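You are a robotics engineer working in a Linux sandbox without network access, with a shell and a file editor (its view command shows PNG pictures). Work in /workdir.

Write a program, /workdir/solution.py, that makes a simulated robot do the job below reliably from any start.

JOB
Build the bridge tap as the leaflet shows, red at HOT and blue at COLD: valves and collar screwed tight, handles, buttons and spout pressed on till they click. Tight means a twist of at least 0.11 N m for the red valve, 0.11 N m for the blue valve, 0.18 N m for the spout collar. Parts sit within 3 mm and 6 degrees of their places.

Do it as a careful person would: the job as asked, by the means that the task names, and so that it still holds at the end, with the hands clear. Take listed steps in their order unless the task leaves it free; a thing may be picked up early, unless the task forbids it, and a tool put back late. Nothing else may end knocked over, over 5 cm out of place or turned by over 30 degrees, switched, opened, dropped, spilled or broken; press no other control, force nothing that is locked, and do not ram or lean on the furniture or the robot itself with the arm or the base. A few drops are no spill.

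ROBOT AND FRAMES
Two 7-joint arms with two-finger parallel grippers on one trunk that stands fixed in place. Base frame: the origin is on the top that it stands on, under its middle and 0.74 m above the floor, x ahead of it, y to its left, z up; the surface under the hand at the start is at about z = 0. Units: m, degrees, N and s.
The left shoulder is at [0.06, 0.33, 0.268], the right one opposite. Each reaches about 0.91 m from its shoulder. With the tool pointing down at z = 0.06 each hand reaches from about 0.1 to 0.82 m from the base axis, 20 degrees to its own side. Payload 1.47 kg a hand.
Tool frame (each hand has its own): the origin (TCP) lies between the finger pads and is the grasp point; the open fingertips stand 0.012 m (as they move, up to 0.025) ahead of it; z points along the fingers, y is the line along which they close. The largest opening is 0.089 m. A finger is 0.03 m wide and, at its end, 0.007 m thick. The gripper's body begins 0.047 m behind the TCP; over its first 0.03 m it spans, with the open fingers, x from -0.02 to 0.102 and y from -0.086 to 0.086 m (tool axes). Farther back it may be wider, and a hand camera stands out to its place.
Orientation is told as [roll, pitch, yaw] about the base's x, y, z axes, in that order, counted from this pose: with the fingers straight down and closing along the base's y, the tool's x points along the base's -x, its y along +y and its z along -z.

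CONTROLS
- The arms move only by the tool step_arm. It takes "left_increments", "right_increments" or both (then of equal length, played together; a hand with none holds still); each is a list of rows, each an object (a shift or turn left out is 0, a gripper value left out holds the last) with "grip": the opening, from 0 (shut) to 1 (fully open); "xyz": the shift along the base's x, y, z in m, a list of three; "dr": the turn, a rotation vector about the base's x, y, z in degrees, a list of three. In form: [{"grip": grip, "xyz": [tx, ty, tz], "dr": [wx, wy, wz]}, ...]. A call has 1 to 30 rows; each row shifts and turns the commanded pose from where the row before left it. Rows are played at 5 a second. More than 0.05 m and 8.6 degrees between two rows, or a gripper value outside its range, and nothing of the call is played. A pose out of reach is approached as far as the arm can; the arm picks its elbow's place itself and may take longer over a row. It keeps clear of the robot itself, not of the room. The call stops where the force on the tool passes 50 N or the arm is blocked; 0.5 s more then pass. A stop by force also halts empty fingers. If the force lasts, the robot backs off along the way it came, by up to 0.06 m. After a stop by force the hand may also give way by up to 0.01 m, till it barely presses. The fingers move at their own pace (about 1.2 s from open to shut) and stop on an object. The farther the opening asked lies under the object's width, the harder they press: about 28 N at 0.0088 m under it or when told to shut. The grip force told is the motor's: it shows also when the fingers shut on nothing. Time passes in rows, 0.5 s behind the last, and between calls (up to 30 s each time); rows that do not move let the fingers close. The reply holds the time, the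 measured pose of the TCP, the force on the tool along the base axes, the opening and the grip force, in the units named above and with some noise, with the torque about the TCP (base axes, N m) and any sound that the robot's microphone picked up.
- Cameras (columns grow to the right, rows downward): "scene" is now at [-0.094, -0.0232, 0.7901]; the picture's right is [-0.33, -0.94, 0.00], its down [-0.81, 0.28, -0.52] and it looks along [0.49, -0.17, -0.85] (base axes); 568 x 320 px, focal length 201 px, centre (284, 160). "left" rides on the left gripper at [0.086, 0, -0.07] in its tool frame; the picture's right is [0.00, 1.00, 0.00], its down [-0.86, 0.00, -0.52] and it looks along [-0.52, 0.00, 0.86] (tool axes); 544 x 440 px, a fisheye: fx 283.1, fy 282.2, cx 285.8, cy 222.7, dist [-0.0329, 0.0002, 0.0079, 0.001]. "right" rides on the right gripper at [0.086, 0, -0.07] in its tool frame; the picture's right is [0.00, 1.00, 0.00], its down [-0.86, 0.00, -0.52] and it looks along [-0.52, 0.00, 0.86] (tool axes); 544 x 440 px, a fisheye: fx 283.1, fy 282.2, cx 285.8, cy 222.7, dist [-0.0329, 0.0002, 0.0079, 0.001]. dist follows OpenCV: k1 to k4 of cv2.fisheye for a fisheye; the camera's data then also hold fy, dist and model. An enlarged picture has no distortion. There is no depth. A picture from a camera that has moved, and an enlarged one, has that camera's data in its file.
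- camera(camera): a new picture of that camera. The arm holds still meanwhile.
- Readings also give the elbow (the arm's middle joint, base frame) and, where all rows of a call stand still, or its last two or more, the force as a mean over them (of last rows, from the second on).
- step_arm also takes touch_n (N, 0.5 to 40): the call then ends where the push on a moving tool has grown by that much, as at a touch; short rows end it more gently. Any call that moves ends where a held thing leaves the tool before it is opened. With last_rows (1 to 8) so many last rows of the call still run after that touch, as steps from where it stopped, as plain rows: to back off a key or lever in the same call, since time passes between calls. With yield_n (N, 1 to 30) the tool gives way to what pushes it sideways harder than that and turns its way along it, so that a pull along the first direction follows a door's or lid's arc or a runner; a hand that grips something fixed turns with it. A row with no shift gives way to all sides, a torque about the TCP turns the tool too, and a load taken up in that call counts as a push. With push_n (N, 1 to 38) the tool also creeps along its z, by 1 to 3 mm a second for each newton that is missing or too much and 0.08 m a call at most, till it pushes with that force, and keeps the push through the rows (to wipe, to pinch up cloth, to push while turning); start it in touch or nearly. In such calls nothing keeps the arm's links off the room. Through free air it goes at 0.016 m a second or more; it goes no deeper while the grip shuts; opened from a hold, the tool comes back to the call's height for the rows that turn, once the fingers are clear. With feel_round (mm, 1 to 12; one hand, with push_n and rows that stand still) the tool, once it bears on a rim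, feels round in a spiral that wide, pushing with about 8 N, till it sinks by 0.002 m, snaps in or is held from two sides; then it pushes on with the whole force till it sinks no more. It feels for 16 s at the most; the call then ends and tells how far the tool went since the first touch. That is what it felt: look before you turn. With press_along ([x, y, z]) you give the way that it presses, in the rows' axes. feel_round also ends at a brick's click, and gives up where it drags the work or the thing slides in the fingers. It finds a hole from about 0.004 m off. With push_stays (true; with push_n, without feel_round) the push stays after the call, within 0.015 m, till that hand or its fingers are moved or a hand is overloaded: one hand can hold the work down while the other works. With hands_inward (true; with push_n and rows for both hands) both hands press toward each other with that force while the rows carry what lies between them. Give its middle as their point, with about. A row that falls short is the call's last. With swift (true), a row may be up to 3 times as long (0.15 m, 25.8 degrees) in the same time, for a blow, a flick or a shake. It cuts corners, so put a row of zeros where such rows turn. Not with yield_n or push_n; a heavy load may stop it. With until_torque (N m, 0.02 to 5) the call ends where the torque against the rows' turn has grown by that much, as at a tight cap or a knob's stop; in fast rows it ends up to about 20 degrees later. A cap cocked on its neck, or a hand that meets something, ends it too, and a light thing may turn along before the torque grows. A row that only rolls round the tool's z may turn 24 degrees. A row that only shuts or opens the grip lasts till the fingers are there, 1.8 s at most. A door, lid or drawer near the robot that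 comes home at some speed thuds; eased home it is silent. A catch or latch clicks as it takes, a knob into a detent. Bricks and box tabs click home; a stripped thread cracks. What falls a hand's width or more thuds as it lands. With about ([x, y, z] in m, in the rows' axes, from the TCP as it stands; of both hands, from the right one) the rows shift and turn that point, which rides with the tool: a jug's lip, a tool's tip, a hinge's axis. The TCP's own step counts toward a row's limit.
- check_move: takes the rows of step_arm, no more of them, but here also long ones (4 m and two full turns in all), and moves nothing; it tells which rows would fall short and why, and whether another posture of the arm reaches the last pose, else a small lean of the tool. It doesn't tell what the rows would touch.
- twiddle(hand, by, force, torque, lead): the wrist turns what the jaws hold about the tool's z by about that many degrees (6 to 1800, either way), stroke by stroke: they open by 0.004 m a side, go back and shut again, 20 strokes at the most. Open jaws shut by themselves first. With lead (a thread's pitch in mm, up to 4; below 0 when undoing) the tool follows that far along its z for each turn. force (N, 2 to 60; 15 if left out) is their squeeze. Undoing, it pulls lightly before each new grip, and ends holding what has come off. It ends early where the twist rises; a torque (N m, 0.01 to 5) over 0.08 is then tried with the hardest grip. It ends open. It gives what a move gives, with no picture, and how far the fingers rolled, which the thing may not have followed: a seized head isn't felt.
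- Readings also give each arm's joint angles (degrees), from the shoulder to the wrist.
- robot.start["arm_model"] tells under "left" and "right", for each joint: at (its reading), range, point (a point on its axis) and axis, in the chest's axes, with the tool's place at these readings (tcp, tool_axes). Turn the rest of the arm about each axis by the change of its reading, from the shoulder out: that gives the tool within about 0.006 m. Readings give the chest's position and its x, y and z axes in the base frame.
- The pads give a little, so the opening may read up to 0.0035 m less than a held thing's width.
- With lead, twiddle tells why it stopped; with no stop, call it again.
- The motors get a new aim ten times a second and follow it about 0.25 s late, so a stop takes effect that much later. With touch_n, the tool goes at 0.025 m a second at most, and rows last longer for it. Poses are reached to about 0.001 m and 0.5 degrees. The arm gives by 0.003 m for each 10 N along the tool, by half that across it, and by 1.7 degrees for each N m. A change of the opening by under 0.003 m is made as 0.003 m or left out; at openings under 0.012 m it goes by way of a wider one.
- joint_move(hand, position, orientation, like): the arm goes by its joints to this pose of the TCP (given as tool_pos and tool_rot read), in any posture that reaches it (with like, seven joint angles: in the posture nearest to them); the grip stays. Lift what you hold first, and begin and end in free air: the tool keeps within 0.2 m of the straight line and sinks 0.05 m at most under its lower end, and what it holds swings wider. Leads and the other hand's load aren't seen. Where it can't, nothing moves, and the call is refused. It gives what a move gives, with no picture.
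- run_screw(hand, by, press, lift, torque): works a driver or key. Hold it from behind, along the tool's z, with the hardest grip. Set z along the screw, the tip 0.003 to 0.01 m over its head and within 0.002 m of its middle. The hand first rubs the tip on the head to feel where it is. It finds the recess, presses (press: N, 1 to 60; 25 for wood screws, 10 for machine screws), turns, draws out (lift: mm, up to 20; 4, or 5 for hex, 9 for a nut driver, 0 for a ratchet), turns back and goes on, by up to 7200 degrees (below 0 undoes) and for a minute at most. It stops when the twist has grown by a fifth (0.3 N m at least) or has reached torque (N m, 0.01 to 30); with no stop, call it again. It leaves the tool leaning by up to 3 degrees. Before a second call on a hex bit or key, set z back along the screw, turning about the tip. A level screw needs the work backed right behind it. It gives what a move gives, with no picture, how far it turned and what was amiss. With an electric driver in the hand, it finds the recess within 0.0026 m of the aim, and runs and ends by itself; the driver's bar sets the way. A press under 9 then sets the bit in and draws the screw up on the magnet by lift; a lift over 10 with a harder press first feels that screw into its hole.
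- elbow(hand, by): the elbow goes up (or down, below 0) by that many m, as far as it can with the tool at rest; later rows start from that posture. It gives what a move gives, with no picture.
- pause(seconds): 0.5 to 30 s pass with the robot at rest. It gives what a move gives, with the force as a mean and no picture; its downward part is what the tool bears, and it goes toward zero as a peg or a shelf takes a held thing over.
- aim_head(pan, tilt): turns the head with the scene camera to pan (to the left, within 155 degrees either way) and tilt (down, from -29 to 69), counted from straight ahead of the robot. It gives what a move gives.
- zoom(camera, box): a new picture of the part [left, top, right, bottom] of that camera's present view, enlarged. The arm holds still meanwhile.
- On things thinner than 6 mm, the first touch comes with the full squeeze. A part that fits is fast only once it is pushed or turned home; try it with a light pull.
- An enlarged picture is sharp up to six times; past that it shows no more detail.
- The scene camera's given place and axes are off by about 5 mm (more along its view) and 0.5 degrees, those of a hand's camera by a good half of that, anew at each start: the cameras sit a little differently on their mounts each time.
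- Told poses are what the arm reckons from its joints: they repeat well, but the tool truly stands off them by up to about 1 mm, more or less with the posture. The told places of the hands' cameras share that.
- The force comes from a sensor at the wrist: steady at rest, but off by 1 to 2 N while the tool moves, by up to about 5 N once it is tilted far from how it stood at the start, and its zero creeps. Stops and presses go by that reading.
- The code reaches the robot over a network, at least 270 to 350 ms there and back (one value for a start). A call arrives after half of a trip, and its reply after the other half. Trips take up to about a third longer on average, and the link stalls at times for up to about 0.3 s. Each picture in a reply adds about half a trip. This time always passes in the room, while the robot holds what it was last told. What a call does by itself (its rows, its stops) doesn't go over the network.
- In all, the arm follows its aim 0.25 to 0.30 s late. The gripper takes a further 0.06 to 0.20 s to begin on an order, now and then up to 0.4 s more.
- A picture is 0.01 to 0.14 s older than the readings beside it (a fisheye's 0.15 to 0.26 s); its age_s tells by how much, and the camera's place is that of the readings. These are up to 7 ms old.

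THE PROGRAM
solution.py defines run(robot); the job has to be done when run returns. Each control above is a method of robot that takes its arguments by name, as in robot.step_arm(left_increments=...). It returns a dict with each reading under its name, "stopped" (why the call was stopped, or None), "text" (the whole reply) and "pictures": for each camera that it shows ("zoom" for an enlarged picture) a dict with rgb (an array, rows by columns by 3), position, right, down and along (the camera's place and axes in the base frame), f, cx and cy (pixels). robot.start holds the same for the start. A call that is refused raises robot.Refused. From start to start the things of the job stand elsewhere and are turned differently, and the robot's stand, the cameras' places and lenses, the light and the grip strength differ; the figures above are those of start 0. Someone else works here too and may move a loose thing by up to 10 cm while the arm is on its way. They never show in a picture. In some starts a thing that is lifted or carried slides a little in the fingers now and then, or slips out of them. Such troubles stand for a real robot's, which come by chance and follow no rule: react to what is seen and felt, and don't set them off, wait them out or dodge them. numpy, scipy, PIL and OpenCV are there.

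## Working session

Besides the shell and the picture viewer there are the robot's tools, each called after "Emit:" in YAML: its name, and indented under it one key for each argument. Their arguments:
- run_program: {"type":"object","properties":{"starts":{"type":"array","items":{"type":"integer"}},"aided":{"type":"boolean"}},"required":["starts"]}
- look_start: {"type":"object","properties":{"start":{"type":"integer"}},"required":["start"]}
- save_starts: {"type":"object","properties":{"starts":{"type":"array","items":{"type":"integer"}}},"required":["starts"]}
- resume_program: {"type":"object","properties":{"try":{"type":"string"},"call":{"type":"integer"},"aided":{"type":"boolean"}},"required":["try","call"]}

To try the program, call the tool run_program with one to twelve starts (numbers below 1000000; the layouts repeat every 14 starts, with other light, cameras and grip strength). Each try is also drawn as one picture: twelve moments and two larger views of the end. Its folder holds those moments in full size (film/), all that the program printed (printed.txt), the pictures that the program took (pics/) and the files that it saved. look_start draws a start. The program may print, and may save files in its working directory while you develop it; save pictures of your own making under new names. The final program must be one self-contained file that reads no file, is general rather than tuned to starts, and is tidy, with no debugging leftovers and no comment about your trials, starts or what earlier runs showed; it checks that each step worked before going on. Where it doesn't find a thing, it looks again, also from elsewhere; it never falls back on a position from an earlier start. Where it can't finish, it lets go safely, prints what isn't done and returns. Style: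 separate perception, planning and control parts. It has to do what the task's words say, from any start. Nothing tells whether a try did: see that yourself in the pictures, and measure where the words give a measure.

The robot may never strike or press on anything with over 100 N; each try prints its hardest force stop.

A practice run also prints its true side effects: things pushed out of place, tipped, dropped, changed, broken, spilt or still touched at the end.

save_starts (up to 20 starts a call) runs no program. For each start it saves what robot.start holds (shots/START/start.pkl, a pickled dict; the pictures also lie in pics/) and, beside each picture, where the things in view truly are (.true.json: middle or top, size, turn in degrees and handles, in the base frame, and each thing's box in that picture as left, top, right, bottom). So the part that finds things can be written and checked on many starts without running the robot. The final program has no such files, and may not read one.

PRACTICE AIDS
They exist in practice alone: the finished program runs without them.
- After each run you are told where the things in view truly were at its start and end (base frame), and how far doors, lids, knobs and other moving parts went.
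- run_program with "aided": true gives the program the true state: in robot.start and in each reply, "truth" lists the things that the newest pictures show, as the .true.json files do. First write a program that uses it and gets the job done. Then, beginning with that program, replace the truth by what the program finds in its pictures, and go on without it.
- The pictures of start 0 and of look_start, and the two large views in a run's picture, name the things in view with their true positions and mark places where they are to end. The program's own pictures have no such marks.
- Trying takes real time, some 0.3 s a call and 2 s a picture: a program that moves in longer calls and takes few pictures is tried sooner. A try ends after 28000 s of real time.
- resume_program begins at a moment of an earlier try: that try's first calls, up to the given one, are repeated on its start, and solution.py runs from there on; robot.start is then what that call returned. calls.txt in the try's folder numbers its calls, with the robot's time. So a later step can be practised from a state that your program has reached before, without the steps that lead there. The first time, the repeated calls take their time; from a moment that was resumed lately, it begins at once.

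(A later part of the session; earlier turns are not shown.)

Emit:
run_program:
  starts: [129,130,131,132,133,134,135,136,137,138]
  aided: false

```text
start 129: the program ran to its end; ended at 787 s after 376 calls; force stops 0; side effects: none; picture: runs/054_start129/film.png
truly, at the start (base frame, m): valve shroud middle [0.39, -0.142, 0.016], turned -138.0 degrees; valve shroud middle [0.599, -0.341, 0.016], turned 57.0 degrees; nylon bush middle [0.421, -0.445, 0.013], turned -55.0 degrees; red valve middle [0.223, -0.179, 0.012], turned 111.0 degrees; cross handle middle [0.028, -0.208, 0.011], turned 84.0 degrees; red index button middle [0.314, -0.072, 0.008], turned -61.0 degrees; blue valve middle [0.141, -0.056, 0.012], turned 37.0 degrees; cross handle middle [0.171, 0.032, 0.011], turned 55.0 degrees; blue index button middle [0.213, -0.066, 0.008], turned 149.0 degrees; spout collar middle [0.52, -0.412, 0.013], turned -120.0 degrees; swan neck spout middle [0.618, -0.562, 0.092], turned 23.0 degrees; leaflet middle [0.575, -0.031, 0.133], turned -28.0 degrees
truly, at the end (base frame, m): valve shroud middle [0.39, -0.142, 0.016], turned -138.0 degrees; valve shroud middle [0.599, -0.341, 0.016], turned 57.0 degrees; nylon bush middle [0.421, -0.445, 0.013], turned -55.0 degrees; red valve middle [0.184, -0.281, 0.012], turned 30.0 degrees; cross handle middle [0.028, -0.208, 0.011], turned 84.0 degrees; red index button middle [0.314, -0.072, 0.008], turned -61.0 degrees; blue valve middle [0.141, -0.056, 0.012], turned 37.0 degrees; cross handle middle [0.171, 0.032, 0.011], turned 55.0 degrees; blue index button middle [0.213, -0.066, 0.008], turned 149.0 degrees; spout collar middle [0.52, -0.412, 0.013], turned -120.0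 degrees; swan neck spout middle [0.618, -0.562, 0.092], turned 23.0 degrees
Setback with the red valve at HOT: the red valve at HOT is not on its seat.
Setback with the red valve at HOT: the right hand fell short.
Setback with the red valve at HOT: the right hand fell short.
Setback with the red valve at HOT: the right hand fell short.
Setback with the red valve at HOT: the right hand fell short.
Setback with the red valve at HOT: the right hand fell short.
Setback with the red valve at HOT: the left hand fell short.
Setback with the red valve at HOT: the left hand fell short.
Setback with the red valve at HOT: the right hand fell short.
Stopped because the right hand fell short. Not done: red valve at HOT, blue valve at COLD, valve shroud at HOT, valve shroud at COLD, cross handle at HOT, cross handle at COLD, red index button at HOT, blue index button at COLD, nylon bush, spout collar, swan neck spout.

start 130: the program ran to its end; ended at 1753 s after 967 calls; force stops 0; side effects: none; picture: runs/054_start130/film.png
truly, at the start (base frame, m): valve shroud middle [0.159, -0.151, 0.016], turned 4.0 degrees; valve shroud middle [0.178, -0.378, 0.016], turned -108.0 degrees; nylon bush middle [0.147, -0.098, 0.013], turned -77.0 degrees; red valve middle [0.12, 0.174, 0.012], turned -142.0 degrees; cross handle middle [0.191, 0.393, 0.011], turned -107.0 degrees; red index button middle [0.309, 0.017, 0.008], turned -170.0 degrees; blue valve middle [0.264, 0.226, 0.012], turned -2.0 degrees; cross handle middle [0.282, 0.297, 0.011], turned -61.0 degrees; blue index button middle [0.305, 0.136, 0.008], turned -6.0 degrees; spout collar middle [0.298, -0.271, 0.013], turned -148.0 degrees; swan neck spout middle [0.362, -0.427, 0.092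], turned -27.0 degrees; leaflet middle [0.54, -0.07, 0.133], turned -87.0 degrees; valve block middle [0.2, 0.2, 0.01], turned -90.0 degrees; spout block middle [0.371, -0.408, 0.02], turned -27.0 degrees
truly, at the end (base frame, m): valve shroud middle [0.23, -0.139, 0.131], turned 29.0 degrees; valve shroud middle [0.23, 0.039, 0.131], turned -129.0 degrees; nylon bush middle [0.23, -0.05, 0.127], turned -58.0 degrees; red valve middle [0.23, 0.04, 0.128], turned -40.0 degrees; cross handle middle [0.23, 0.04, 0.161], turned -180.0 degrees; red index button middle [0.23, 0.04, 0.175], turned 170.0 degrees; blue valve middle [0.23, -0.14, 0.128], turned -38.0 degrees; cross handle middle [0.23, -0.14, 0.161], turned 1.0 degrees; blue index button middle [0.23, -0.14, 0.175], turned -26.0 degrees; spout collar middle [0.23, -0.05, 0.133], turned -124.0 degrees; swan neck spout middle [0.181, -0.05, 0.199], turned -90.0 degrees
Setback with the cross handle at HOT: the cross handle at HOT is not on its seat.
Setback with the cross handle at HOT: the cross handle slipped out of the fingers.
The tap is built.

start 131: the program ran to its end; ended at 1404 s after 773 calls; force stops 0; side effects: none; picture: runs/054_start131/film.png
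truly, at the start (base frame, m): valve shroud middle [0.006, -0.539, 0.016], turned -163.0 degrees; valve shroud middle [0.056, -0.176, 0.016], turned 7.0 degrees; nylon bush middle [0.389, -0.366, 0.013], turned 46.0 degrees; red valve middle [0.212, 0.037, 0.041], turned -95.0 degrees; cross handle middle [0.095, 0.207, 0.011], turned 19.0 degrees; red index button middle [0.28, 0.078, 0.008], turned -87.0 degrees; blue valve middle [0.127, 0.092, 0.012], turned 116.0 degrees; cross handle middle [0.457, 0.145, 0.011], turned 69.0 degrees; blue index button middle [0.406, 0.072, 0.008], turned -68.0 degrees; spout collar middle [0.292, -0.344, 0.013], turned -136.0 degrees; swan neck spout middle [0.262, -0.579, 0.092], turned -21.0 degrees; leaflet middle [0.548, -0.243, 0.133], turned -93.0 degrees; spout block middle [0.27, -0.558, 0.02], turned -21.0 degrees; valve block middle [0.214, 0.065, 0.01], turned -95.0 degrees
truly, at the end (base frame, m): valve shroud middle [0.231, -0.06, 0.131], turned 97.0 degrees; valve shroud middle [0.23, -0.24, 0.131], turned -34.0 degrees; nylon bush middle [0.231, -0.15, 0.127], turned 104.0 degrees; red valve middle [0.23, -0.06, 0.128], turned -134.0 degrees; cross handle middle [0.23, -0.24, 0.161], turned -179.0 degrees; red index button middle [0.23, -0.06, 0.175], turned -107.0 degrees; blue valve middle [0.23, -0.24, 0.128], turned -49.0 degrees; cross handle middle [0.23, -0.06, 0.161], turned 0.0 degrees; blue index button middle [0.23, -0.24, 0.175], turned -171.0 degrees; spout collar middle [0.23, -0.15, 0.133], turned -112.0 degrees; swan neck spout middle [0.181, -0.151, 0.199], turned -89.0 degrees; spout block middle [0.269, -0.558, 0.02], turned -20.0 degrees
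The tap is built.

start 132: the program ran to its end; ended at 1886 s after 985 calls; force stops 0; side effects: none; picture: runs/054_start132/film.png
truly, at the start (base frame, m): valve shroud middle [0.207, -0.257, 0.016], turned -38.0 degrees; valve shroud middle [0.351, -0.069, 0.016], turned 45.0 degrees; nylon bush middle [0.253, -0.468, 0.013], turned 16.0 degrees; red valve middle [0.08, 0.135, 0.012], turned 32.0 degrees; cross handle middle [0.209, 0.378, 0.011], turned 112.0 degrees; red index button middle [0.322, 0.192, 0.008], turned 164.0 degrees; blue valve middle [0.053, 0.221, 0.012], turned -68.0 degrees; cross handle middle [0.35, 0.389, 0.011], turned 128.0 degrees; blue index button middle [0.353, 0.233, 0.008], turned -3.0 degrees; spout collar middle [0.323, -0.227, 0.013], turned 165.0 degrees; swan neck spout middle [0.384, -0.395, 0.092], turned 37.0 degrees; leaflet middle [0.502, 0.052, 0.133], turned -87.0 degrees; spout block middle [0.371, -0.377, 0.02], turned 37.0 degrees
truly, at the end (base frame, m): valve shroud middle [0.23, -0.139, 0.131], turned -98.0 degrees; valve shroud middle [0.23, 0.039, 0.131], turned 65.0 degrees; nylon bush middle [0.23, -0.05, 0.127], turned 34.0 degrees; red valve middle [0.23, 0.04, 0.128], turned -130.0 degrees; cross handle middle [0.23, -0.14, 0.161], turned -90.0 degrees; red index button middle [0.23, 0.04, 0.175], turned 10.0 degrees; blue valve middle [0.23, -0.14, 0.128], turned 83.0 degrees; cross handle middle [0.23, 0.04, 0.161], turned 90.0 degrees; blue index button middle [0.23, -0.14, 0.175], turned -62.0 degrees; spout collar middle [0.23, -0.05, 0.133], turned -171.0 degrees; swan neck spout middle [0.181, -0.048, 0.199], turned -92.0 degrees
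Setback with the red valve at HOT: the red valve did not come between the fingers as it should.
Setback with the blue valve at COLD: the right hand fell short.
Setback with the blue valve at COLD: the right hand fell short.
Setback with the blue valve at COLD: the blue valve at COLD does not sit right.
Setback with the blue valve at COLD: the blue valve did not come between the fingers as it should.
Setback with the red index button at HOT: the red index button slipped out of the fingers.
Setback with the red index button at HOT: the red index button did not come between the fingers as it should.
Setback with the red index button at HOT: the red index button slipped out of the fingers.
Setback with the red index button at HOT: the red index button slipped out of the fingers.
Setback with the red index button at HOT: the red index button did not come between the fingers as it should.
The tap is built.

start 133: the program ran to its end; ended at 1373 s after 768 calls; force stops 0; side effects: none; picture: runs/054_start133/film.png
truly, at the start (base frame, m): valve shroud middle [0.128, -0.615, 0.016], turned 63.0 degrees; valve shroud middle [0.086, -0.458, 0.016], turned 165.0 degrees; nylon bush middle [0.38, -0.43, 0.013], turned -54.0 degrees; red valve middle [0.128, -0.072, 0.012], turned -173.0 degrees; cross handle middle [0.171, 0.145, 0.011], turned 37.0 degrees; red index button middle [0.275, -0.01, 0.008], turned 16.0 degrees; blue valve middle [0.146, -0.001, 0.012], turned -18.0 degrees; cross handle middle [0.278, 0.1, 0.011], turned -9.0 degrees; blue index button middle [0.313, -0.022, 0.008], turned 179.0 degrees; spout collar middle [0.292, -0.445, 0.013], turned -168.0 degrees; swan neck spout middle [0.371, -0.635, 0.092], turned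 -3.0 degrees; leaflet middle [0.487, -0.167, 0.133], turned -84.0 degrees; valve block middle [0.2, 0.0, 0.01], turned -90.0 degrees; spout block middle [0.372, -0.613, 0.02], turned -3.0 degrees
truly, at the end (base frame, m): valve shroud middle [0.23, -0.16, 0.131], turned 166.0 degrees; valve shroud middle [0.23, -0.339, 0.131], turned -35.0 degrees; nylon bush middle [0.23, -0.25, 0.127], turned 127.0 degrees; red valve middle [0.23, -0.16, 0.128], turned -1.0 degrees; cross handle middle [0.23, -0.16, 0.161], turned 0.0 degrees; red index button middle [0.23, -0.16, 0.175], turned -3.0 degrees; blue valve middle [0.23, -0.34, 0.128], turned -34.0 degrees; cross handle middle [0.23, -0.34, 0.161], turned 90.0 degrees; blue index button middle [0.23, -0.34, 0.175], turned 46.0 degrees; spout collar middle [0.23, -0.25, 0.133], turned 135.0 degrees; swan neck spout middle [0.181, -0.249, 0.199], turned -91.0 degrees; leaflet middle [0.487, -0.167, 0.133], turned -84.0 degrees
The tap is built.

start 134: the program ran to its end; ended at 1296 s after 698 calls; force stops 0; side effects: none; picture: runs/054_start134/film.png
truly, at the start (base frame, m): valve shroud middle [0.469, -0.286, 0.016], turned 77.0 degrees; valve shroud middle [0.563, -0.299, 0.016], turned -111.0 degrees; nylon bush middle [0.367, -0.61, 0.013], turned 139.0 degrees; red valve middle [0.186, -0.214, 0.012], turned 123.0 degrees; cross handle middle [0.013, -0.197, 0.011], turned -112.0 degrees; red index button middle [0.308, -0.02, 0.008], turned 40.0 degrees; blue valve middle [0.087, -0.152, 0.041], turned -36.0 degrees; cross handle middle [0.137, 0.053, 0.011], turned 90.0 degrees; blue index button middle [0.116, -0.069, 0.008], turned 69.0 degrees; spout collar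 middle [0.444, -0.483, 0.013], turned -122.0 degrees; swan neck spout middle [0.732, -0.44, 0.092], turned 83.0 degrees; leaflet middle [0.549, -0.021, 0.133], turned -59.0 degrees
truly, at the end (base frame, m): valve shroud middle [0.403, -0.36, 0.131], turned 63.0 degrees; valve shroud middle [0.276, -0.233, 0.131], turned 154.0 degrees; nylon bush middle [0.34, -0.297, 0.127], turned 163.0 degrees; red valve middle [0.276, -0.233, 0.128], turned -16.0 degrees; cross handle middle [0.276, -0.233, 0.161], turned 136.0 degrees; red index button middle [0.276, -0.233, 0.175], turned 26.0 degrees; cross handle middle [0.403, -0.361, 0.161], turned 45.0 degrees; blue index button middle [0.403, -0.361, 0.175], turned -26.0 degrees; spout collar middle [0.339, -0.297, 0.132], turned -135.0 degrees; swan neck spout middle [0.305, -0.332, 0.199], turned -45.0 degrees
The tap is built.

start 135: the program ran to its end; ended at 1646 s after 914 calls; force stops 0; side effects: none; picture: runs/054_start135/film.png
truly, at the start (base frame, m): valve shroud middle [0.421, -0.497, 0.016], turned 9.0 degrees; valve shroud middle [0.09, -0.718, 0.016], turned 24.0 degrees; nylon bush middle [0.117, -0.629, 0.013], turned 83.0 degrees; red valve middle [0.161, -0.067, 0.014], turned -154.0 degrees; cross handle middle [0.221, 0.141, 0.011], turned -136.0 degrees; red index button middle [0.32, -0.152, 0.008], turned -61.0 degrees; blue valve middle [0.218, 0.003, 0.012], turned 15.0 degrees; cross handle middle [0.371, 0.081, 0.011], turned 64.0 degrees; blue index button middle [0.313, -0.004, 0.008], turned -74.0 degrees; spout collar middle [0.183, -0.48, 0.013], turned 55.0 degrees; swan neck spout middle [0.359, -0.621, 0.092], turned -34.0 degrees; spout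 block middle [0.372, -0.603, 0.02], turned -34.0 degrees; valve block middle [0.18, -0.017, 0.01], turned -66.0 degrees; leaflet middle [0.57, -0.216, 0.133], turned -109.0 degrees
truly, at the end (base frame, m): valve shroud middle [0.231, -0.34, 0.131], turned -173.0 degrees; valve shroud middle [0.23, -0.159, 0.131], turned 124.0 degrees; nylon bush middle [0.23, -0.25, 0.127], turned 144.0 degrees; red valve middle [0.23, -0.16, 0.128], turned -140.0 degrees; cross handle middle [0.23, -0.34, 0.161], turned 0.0 degrees; red index button middle [0.23, -0.16, 0.175], turned -41.0 degrees; blue valve middle [0.23, -0.34, 0.128], turned -40.0 degrees; cross handle middle [0.23, -0.16, 0.161], turned 0.0 degrees; blue index button middle [0.23, -0.34, 0.175], turned -35.0 degrees; spout collar middle [0.23, -0.25, 0.133], turned 130.0 degrees; swan neck spout middle [0.181, -0.251, 0.199], turned -89.0 degrees; leaflet middle [0.57, -0.216, 0.133], turned -109.0 degrees
Setback with the valve shroud at HOT: the valve shroud slipped out of the fingers.
The tap is built.

start 136: the program ran to its end; ended at 1237 s after 678 calls; force stops 0; side effects: none; picture: runs/054_start136/film.png
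truly, at the start (base frame, m): valve shroud middle [0.161, -0.06, 0.016], turned 126.0 degrees; valve shroud middle [0.346, -0.181, 0.016], turned -164.0 degrees; nylon bush middle [0.155, -0.212, 0.013], turned -19.0 degrees; red valve middle [0.141, 0.142, 0.012], turned -26.0 degrees; cross handle middle [0.29, 0.396, 0.011], turned 110.0 degrees; red index button middle [0.141, 0.004, 0.008], turned 96.0 degrees; blue valve middle [0.275, 0.291, 0.012], turned 28.0 degrees; cross handle middle [0.407, 0.347, 0.011], turned 66.0 degrees; blue index button middle [0.354, 0.252, 0.008], turned -123.0 degrees; spout collar middle [0.199, -0.324, 0.013], turned -38.0 degrees; swan neck spout middle [0.356, -0.465, 0.092], turned 14.0 degrees; leaflet middle [0.556, -0.026, 0.133], turned -101.0 degrees; valve block middle [0.259, 0.223, 0.01], turned -67.0 degrees
truly, at the end (base frame, m): valve shroud middle [0.23, -0.14, 0.131], turned 105.0 degrees; valve shroud middle [0.23, 0.041, 0.131], turned -147.0 degrees; nylon bush middle [0.23, -0.05, 0.127], turned -38.0 degrees; red valve middle [0.23, 0.04, 0.128], turned -141.0 degrees; cross handle middle [0.23, 0.04, 0.161], turned -90.0 degrees; red index button middle [0.23, 0.04, 0.175], turned 169.0 degrees; blue valve middle [0.23, -0.14, 0.128], turned -46.0 degrees; cross handle middle [0.23, -0.14, 0.161], turned 0.0 degrees; blue index button middle [0.23, -0.14, 0.175], turned 177.0 degrees; spout collar middle [0.23, -0.05, 0.133], turned -95.0 degrees; swan neck spout middle [0.181, -0.05, 0.199], turned -90.0 degrees
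The tap is built.

start 137: the program ran to its end; ended at 1577 s after 829 calls; force stops 0; side effects: none; picture: runs/054_start137/film.png
truly, at the start (base frame, m): valve shroud middle [0.308, -0.295, 0.016], turned -93.0 degrees; valve shroud middle [0.089, -0.664, 0.016], turned 180.0 degrees; nylon bush middle [0.181, -0.491, 0.013], turned 1.0 degrees; red valve middle [0.105, -0.072, 0.012], turned -35.0 degrees; cross handle middle [0.172, 0.173, 0.011], turned 58.0 degrees; red index button middle [0.305, -0.091, 0.008], turned 160.0 degrees; blue valve middle [0.118, -0.014, 0.012], turned -149.0 degrees; cross handle middle [0.376, 0.07, 0.011], turned -27.0 degrees; blue index button middle [0.241, -0.096, 0.008], turned 171.0 degrees; spout collar middle [0.297, -0.407, 0.013], turned 65.0 degrees; swan neck spout middle [0.259, -0.687, 0.092], turned 6.0 degrees; leaflet middle [0.466, -0.224, 0.133], turned -84.0 degrees; spout block middle [0.256, -0.665, 0.02], turned 6.0 degrees; valve block middle [0.2, 0.0, 0.01], turned -90.0 degrees
truly, at the end (base frame, m): valve shroud middle [0.23, -0.159, 0.131], turned -74.0 degrees; valve shroud middle [0.229, -0.34, 0.131], turned -40.0 degrees; nylon bush middle [0.23, -0.249, 0.127], turned 100.0 degrees; red valve middle [0.23, -0.16, 0.128], turned -40.0 degrees; cross handle middle [0.23, -0.34, 0.161], turned 180.0 degrees; red index button middle [0.23, -0.16, 0.175], turned 142.0 degrees; blue valve middle [0.23, -0.34, 0.128], turned -160.0 degrees; cross handle middle [0.23, -0.16, 0.161], turned -91.0 degrees; blue index button middle [0.23, -0.34, 0.175], turned 94.0 degrees; spout collar middle [0.23, -0.25, 0.133], turned 128.0 degrees; swan neck spout middle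 [0.181, -0.25, 0.199], turned -90.0 degrees; leaflet middle [0.466, -0.224, 0.133], turned -84.0 degrees
Setback with the valve shroud at HOT: the right arm was stopped: stopped (right hand): the held thing left the tool; the commanded pose is now the measured one.
The tap is built.

start 138: the program ran to its end; ended at 1604 s after 865 calls; force stops 0; side effects: none; picture: runs/054_start138/film.png
truly, at the start (base frame, m): valve shroud middle [0.116, -0.194, 0.016], turned 114.0 degrees; valve shroud middle [0.069, -0.529, 0.016], turned -103.0 degrees; nylon bush middle [0.122, -0.593, 0.013], turned -84.0 degrees; red valve middle [0.237, -0.079, 0.012], turned -110.0 degrees; cross handle middle [0.153, 0.192, 0.011], turned -176.0 degrees; red index button middle [0.313, -0.226, 0.008], turned -17.0 degrees; blue valve middle [0.144, 0.047, 0.012], turned 167.0 degrees; cross handle middle [0.356, 0.119, 0.011], turned -104.0 degrees; blue index button middle [0.279, 0.005, 0.008], turned -103.0 degrees; spout collar middle [0.377, -0.463, 0.013], turned -82.0 degrees; swan neck spout middle [0.388, -0.631, 0.092], turned 23.0 degrees; leaflet middle [0.559, -0.264, 0.133], turned -91.0 degrees; valve block middle [0.2, 0.0, 0.01], turned -90.0 degrees; spout block middle [0.38, -0.611, 0.02], turned 23.0 degrees
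truly, at the end (base frame, m): valve shroud middle [0.23, -0.34, 0.131], turned 34.0 degrees; valve shroud middle [0.23, -0.16, 0.131], turned 36.0 degrees; nylon bush middle [0.23, -0.25, 0.127], turned -105.0 degrees; red valve middle [0.23, -0.16, 0.128], turned -41.0 degrees; cross handle middle [0.23, -0.16, 0.161], turned -90.0 degrees; red index button middle [0.23, -0.16, 0.175], turned -37.0 degrees; blue valve middle [0.23, -0.34, 0.128], turned -57.0 degrees; cross handle middle [0.23, -0.34, 0.161], turned 0.0 degrees; blue index button middle [0.23, -0.34, 0.175], turned 78.0 degrees; spout collar middle [0.23, -0.25, 0.133], turned -99.0 degrees; swan neck spout middle [0.181, -0.249, 0.199], turned -91.0 degrees; leaflet middle [0.559, -0.264, 0.133], turned -91.0 degrees
Setback with the blue index button at COLD: the blue index button cannot be set down as it is held.
The tap is built.
```

```bash
cd /workdir && ls runs/054_start129 && wc -l runs/054_start129/calls.txt && sed -n 40,140p runs/054_start129/calls.txt | cut -c1-200; sed -n 1,135p src/h_control.py
```

```text
calls.txt
film
film.png
pics
printed.txt
solution.py
376 runs/054_start129/calls.txt
40 72.1 s step_arm
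41 74.9 s joint_move
42 77.5 s joint_move
43 78.8 s step_arm
44 79.1 s zoom
45 79.5 s zoom
46 80.0 s zoom
47 80.5 s zoom
48 90.2 s step_arm
49 92.7 s joint_move
50 94.5 s joint_move
51 96.3 s step_arm
52 96.7 s zoom
53 97.2 s zoom
54 97.6 s zoom
55 98.1 s zoom
56 105.1 s step_arm
57 107.5 s joint_move
58 108.6 s step_arm
59 109.1 s zoom
60 118.1 s step_arm
61 120.1 s joint_move
62 121.7 s joint_move
63 124.2 s joint_move
64 126.7 s joint_move
65 127.9 s step_arm
66 128.2 s zoom
67 128.6 s zoom
68 129.1 s zoom
69 129.6 s zoom
70 139.9 s step_arm
71 142.6 s joint_move
72 145.3 s joint_move
73 147.2 s joint_move
74 149.8 s joint_move
75 151.8 s step_arm
76 152.1 s zoom
77 152.6 s zoom
78 153.1 s zoom
79 153.6 s zoom
80 159.0 s step_arm
81 161.1 s joint_move
82 162.9 s joint_move
83 163.9 s step_arm
84 164.3 s zoom
85 171.7 s joint_move
86 173.7 s joint_move
87 176.6 s joint_move
88 178.4 s step_arm
89 181.2 s joint_move
90 183.6 s joint_move
91 184.9 s joint_move
92 186.1 s joint_move
93 187.2 s step_arm
94 189.2 s step_arm
95 189.6 s zoom
96 192.3 s step_arm
97 196.1 s step_arm
98 198.3 s step_arm
99 200.1 s step_arm
100 200.4 s zoom
101 202.8 s joint_move
102 203.9 s joint_move
103 207.9 s joint_move
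104 211.8 s joint_move
105 213.4 s joint_move
106 214.6 s joint_move
107 215.6 s step_arm
108 215.9 s zoom
109 218.9 s step_arm
110 221.7 s step_arm
111 223.4 s step_arm
112 224.7 s step_arm
113 226.1 s step_arm
114 228.2 s step_arm
115 229.6 s step_arm
116 231.7 s step_arm
117 233.1 s joint_move
118 236.3 s joint_move
119 239.5 s joint_move
120 240.5 s step_arm
121 240.9 s zoom
122 247.5 s joint_move
123 249.3 s joint_move
124 250.3 s step_arm
125 253.2 s joint_move
126 255.2 s joint_move
127 257.4 s joint_move
128 258.6 s joint_move
129 259.7 s step_arm
130 261.1 s step_arm
131 261.4 s zoom
132 265.6 s step_arm
133 269.3 s step_arm
134 270.7 s step_arm
135 272.6 s step_arm
136 272.9 s zoom
137 275.8 s joint_move
138 277.2 s joint_move
139 279.1 s joint_move
140 281.0 s joint_move
# ======================================================================
# CONTROL
# ======================================================================

FULL_GAP = 0.0888
SIDEWAYS_GIVE = np.array([0.0002, 0.0002, 0.0])


def camera_pose(picture):
    return pose(picture["position"], axes_from(picture["along"], picture["right"]))


class Link:
    """The line to the robot; it keeps the newest readings and counts the parts heard to click on and not pop off."""

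    def __init__(self, robot):
        self.robot, self.readings, self.clicks = robot, dict(robot.start), 0
        self.hands = [Hand(self, side) for side in HANDS]

    def call(self, name, **arguments):
        try:
            reply = getattr(self.robot, name)(**arguments)
        except self.robot.Refused as refusal:
            raise Refusal(f"{name} was refused: {refusal}") from None
        self.readings.update(reply)
        heard = str(reply.get("heard"))
        self.clicks += ("snap" in heard or "click" in heard) - ("pop" in heard)
        return reply


class Hand:
    """One arm with its gripper and its camera.

    target is the pose that the tool was last told, and load the thing that it holds, placed in the tool frame.
    """

    def __init__(self, link, side):
        self.link, self.side, self.load = link, side, None
        start = link.robot.start
        self.arm = Arm(start["arm_model"][side], pose(start["chest position"], np.transpose(start["chest axes"])))
        self.lens = start["pictures"][side]
        self.told_mount = inverse(self.tool) @ camera_pose(self.lens)
        self.mount, self.target = self.told_mount, self.tool

    def reading(self, name):
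        return np.array(self.link.readings[f"{self.side}_{name}"], float)

    @property
    def tool(self):
        turn = Rotation.from_euler("xyz", self.reading("tool_rot"), degrees=True)
        return pose(self.reading("tool_pos"), turn.as_matrix() @ TOOL_DOWN)

    @property
    def joints(self):
        return self.reading("joint angles")

    @property
    def gap(self):
        return float(self.reading("finger_gap"))

    @property
    def force(self):
        return self.reading("contact_force")

    @property
    def other(self):
        return next(hand for hand in self.link.hands if hand is not self)

    @property
    def spheres(self):
        return self.arm.spheres(self.joints, self.gap)

    @property
    def held(self):
        """The thing in the fingers, placed in the base frame."""
        return Thing(self.load.kind, self.tool @ self.load.place)

    @property
    def empty(self):
        return self.gap < 0.008

    def checked(self, reply, may_stop=False):
        """Whether a move was stopped; it is trouble if it may not be, or if the load is lost."""
        if self.load and (self.empty or "left the tool" in (reply["stopped"] or "")):
            raise Trouble(f"the {self.load.kind.name} slipped out of the fingers")
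        if reply["stopped"] and not may_stop:
            raise Trouble(f"the {self.side} arm was stopped: {reply['stopped']}")
        return bool(reply["stopped"])

    def play(self, rows, **options):
        """Plays rows; true if one of the options ended them."""
        return self.checked(self.link.call("step_arm", **{f"{self.side}_increments": rows}, **options), bool(options))

    def move(self, step, count=1, rest=0, **options):
        """Moves the tool by a step, as nudged takes it, in so many rows and then rests for some more."""
        row = {"xyz": (step[:3] / count).tolist(), "dr": np.degrees(step[3:] / count).tolist()}
        way = nudged(self.target, np.outer(np.linspace(0, 1, 400), step))
        self.target = way[-1]
        stopped = self.play([row] * count + [{}] * rest, **options)
        if stopped:
            self.target = way[np.linalg.norm((way - self.tool) * (0.1, 0.1, 0.1, 1), axis=(1, 2)).argmin()]
        return stopped

    def glide(self, goal, stride=0.02, **options):
        """Moves the tool straight to a pose."""
        lag = difference(self.target, self.tool)
        if np.linalg.norm(lag[:3]) > 0.005 or np.linalg.norm(lag[3:]) > np.radians(4):
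            self.target = self.tool
        step = difference(goal, self.target)
        count = max(np.linalg.norm(step[:3]) / stride, np.degrees(np.linalg.norm(step[3:])) / 8)
        return self.move(step, int(np.clip(np.ceil(count), 1, 28)), **options)

    def creep(self, goal, leeway=0.0):
        """Moves the tool gently to a pose; nothing should be in its way, unless within a leeway of that pose."""
        met = self.glide(goal, 0.005, touch_n=7)
        miss = np.linalg.norm((self.tool - goal)[:3, 3])
        if miss > (leeway if met else 0.003):
            raise Trouble(f"the {self.side} hand " + ("met something" if met else "fell short"))
        if met:
            self.shift((backed(self.tool, 0.001) - self.target)[:3, 3])

    def shift(self, shift):
        self.move(np.r_[shift, 0, 0, 0], rest=2)

    def relieve(self):
        """Takes the strain off the tool, by telling it to be where it is."""
        if np.linalg.norm((self.tool - self.target)[:3, 3]) > 0.0012:
            self.shift((self.tool - self.target)[:3, 3])

    def lower(self, depth, slack):
        """Lowers the tool gently, giving way sideways where its load rubs; true if it got within slack of the depth."""
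        zero, floor, heights, touched = self.force, self.tool[2, 3] - depth, [], False
        while self.tool[2, 3] > floor + 0.0012 and (len(heights) < 9 or heights[-9] - heights[-1] > 0.0015):
            force = self.force - zero
            if touched or np.linalg.norm(force) > 2:
```

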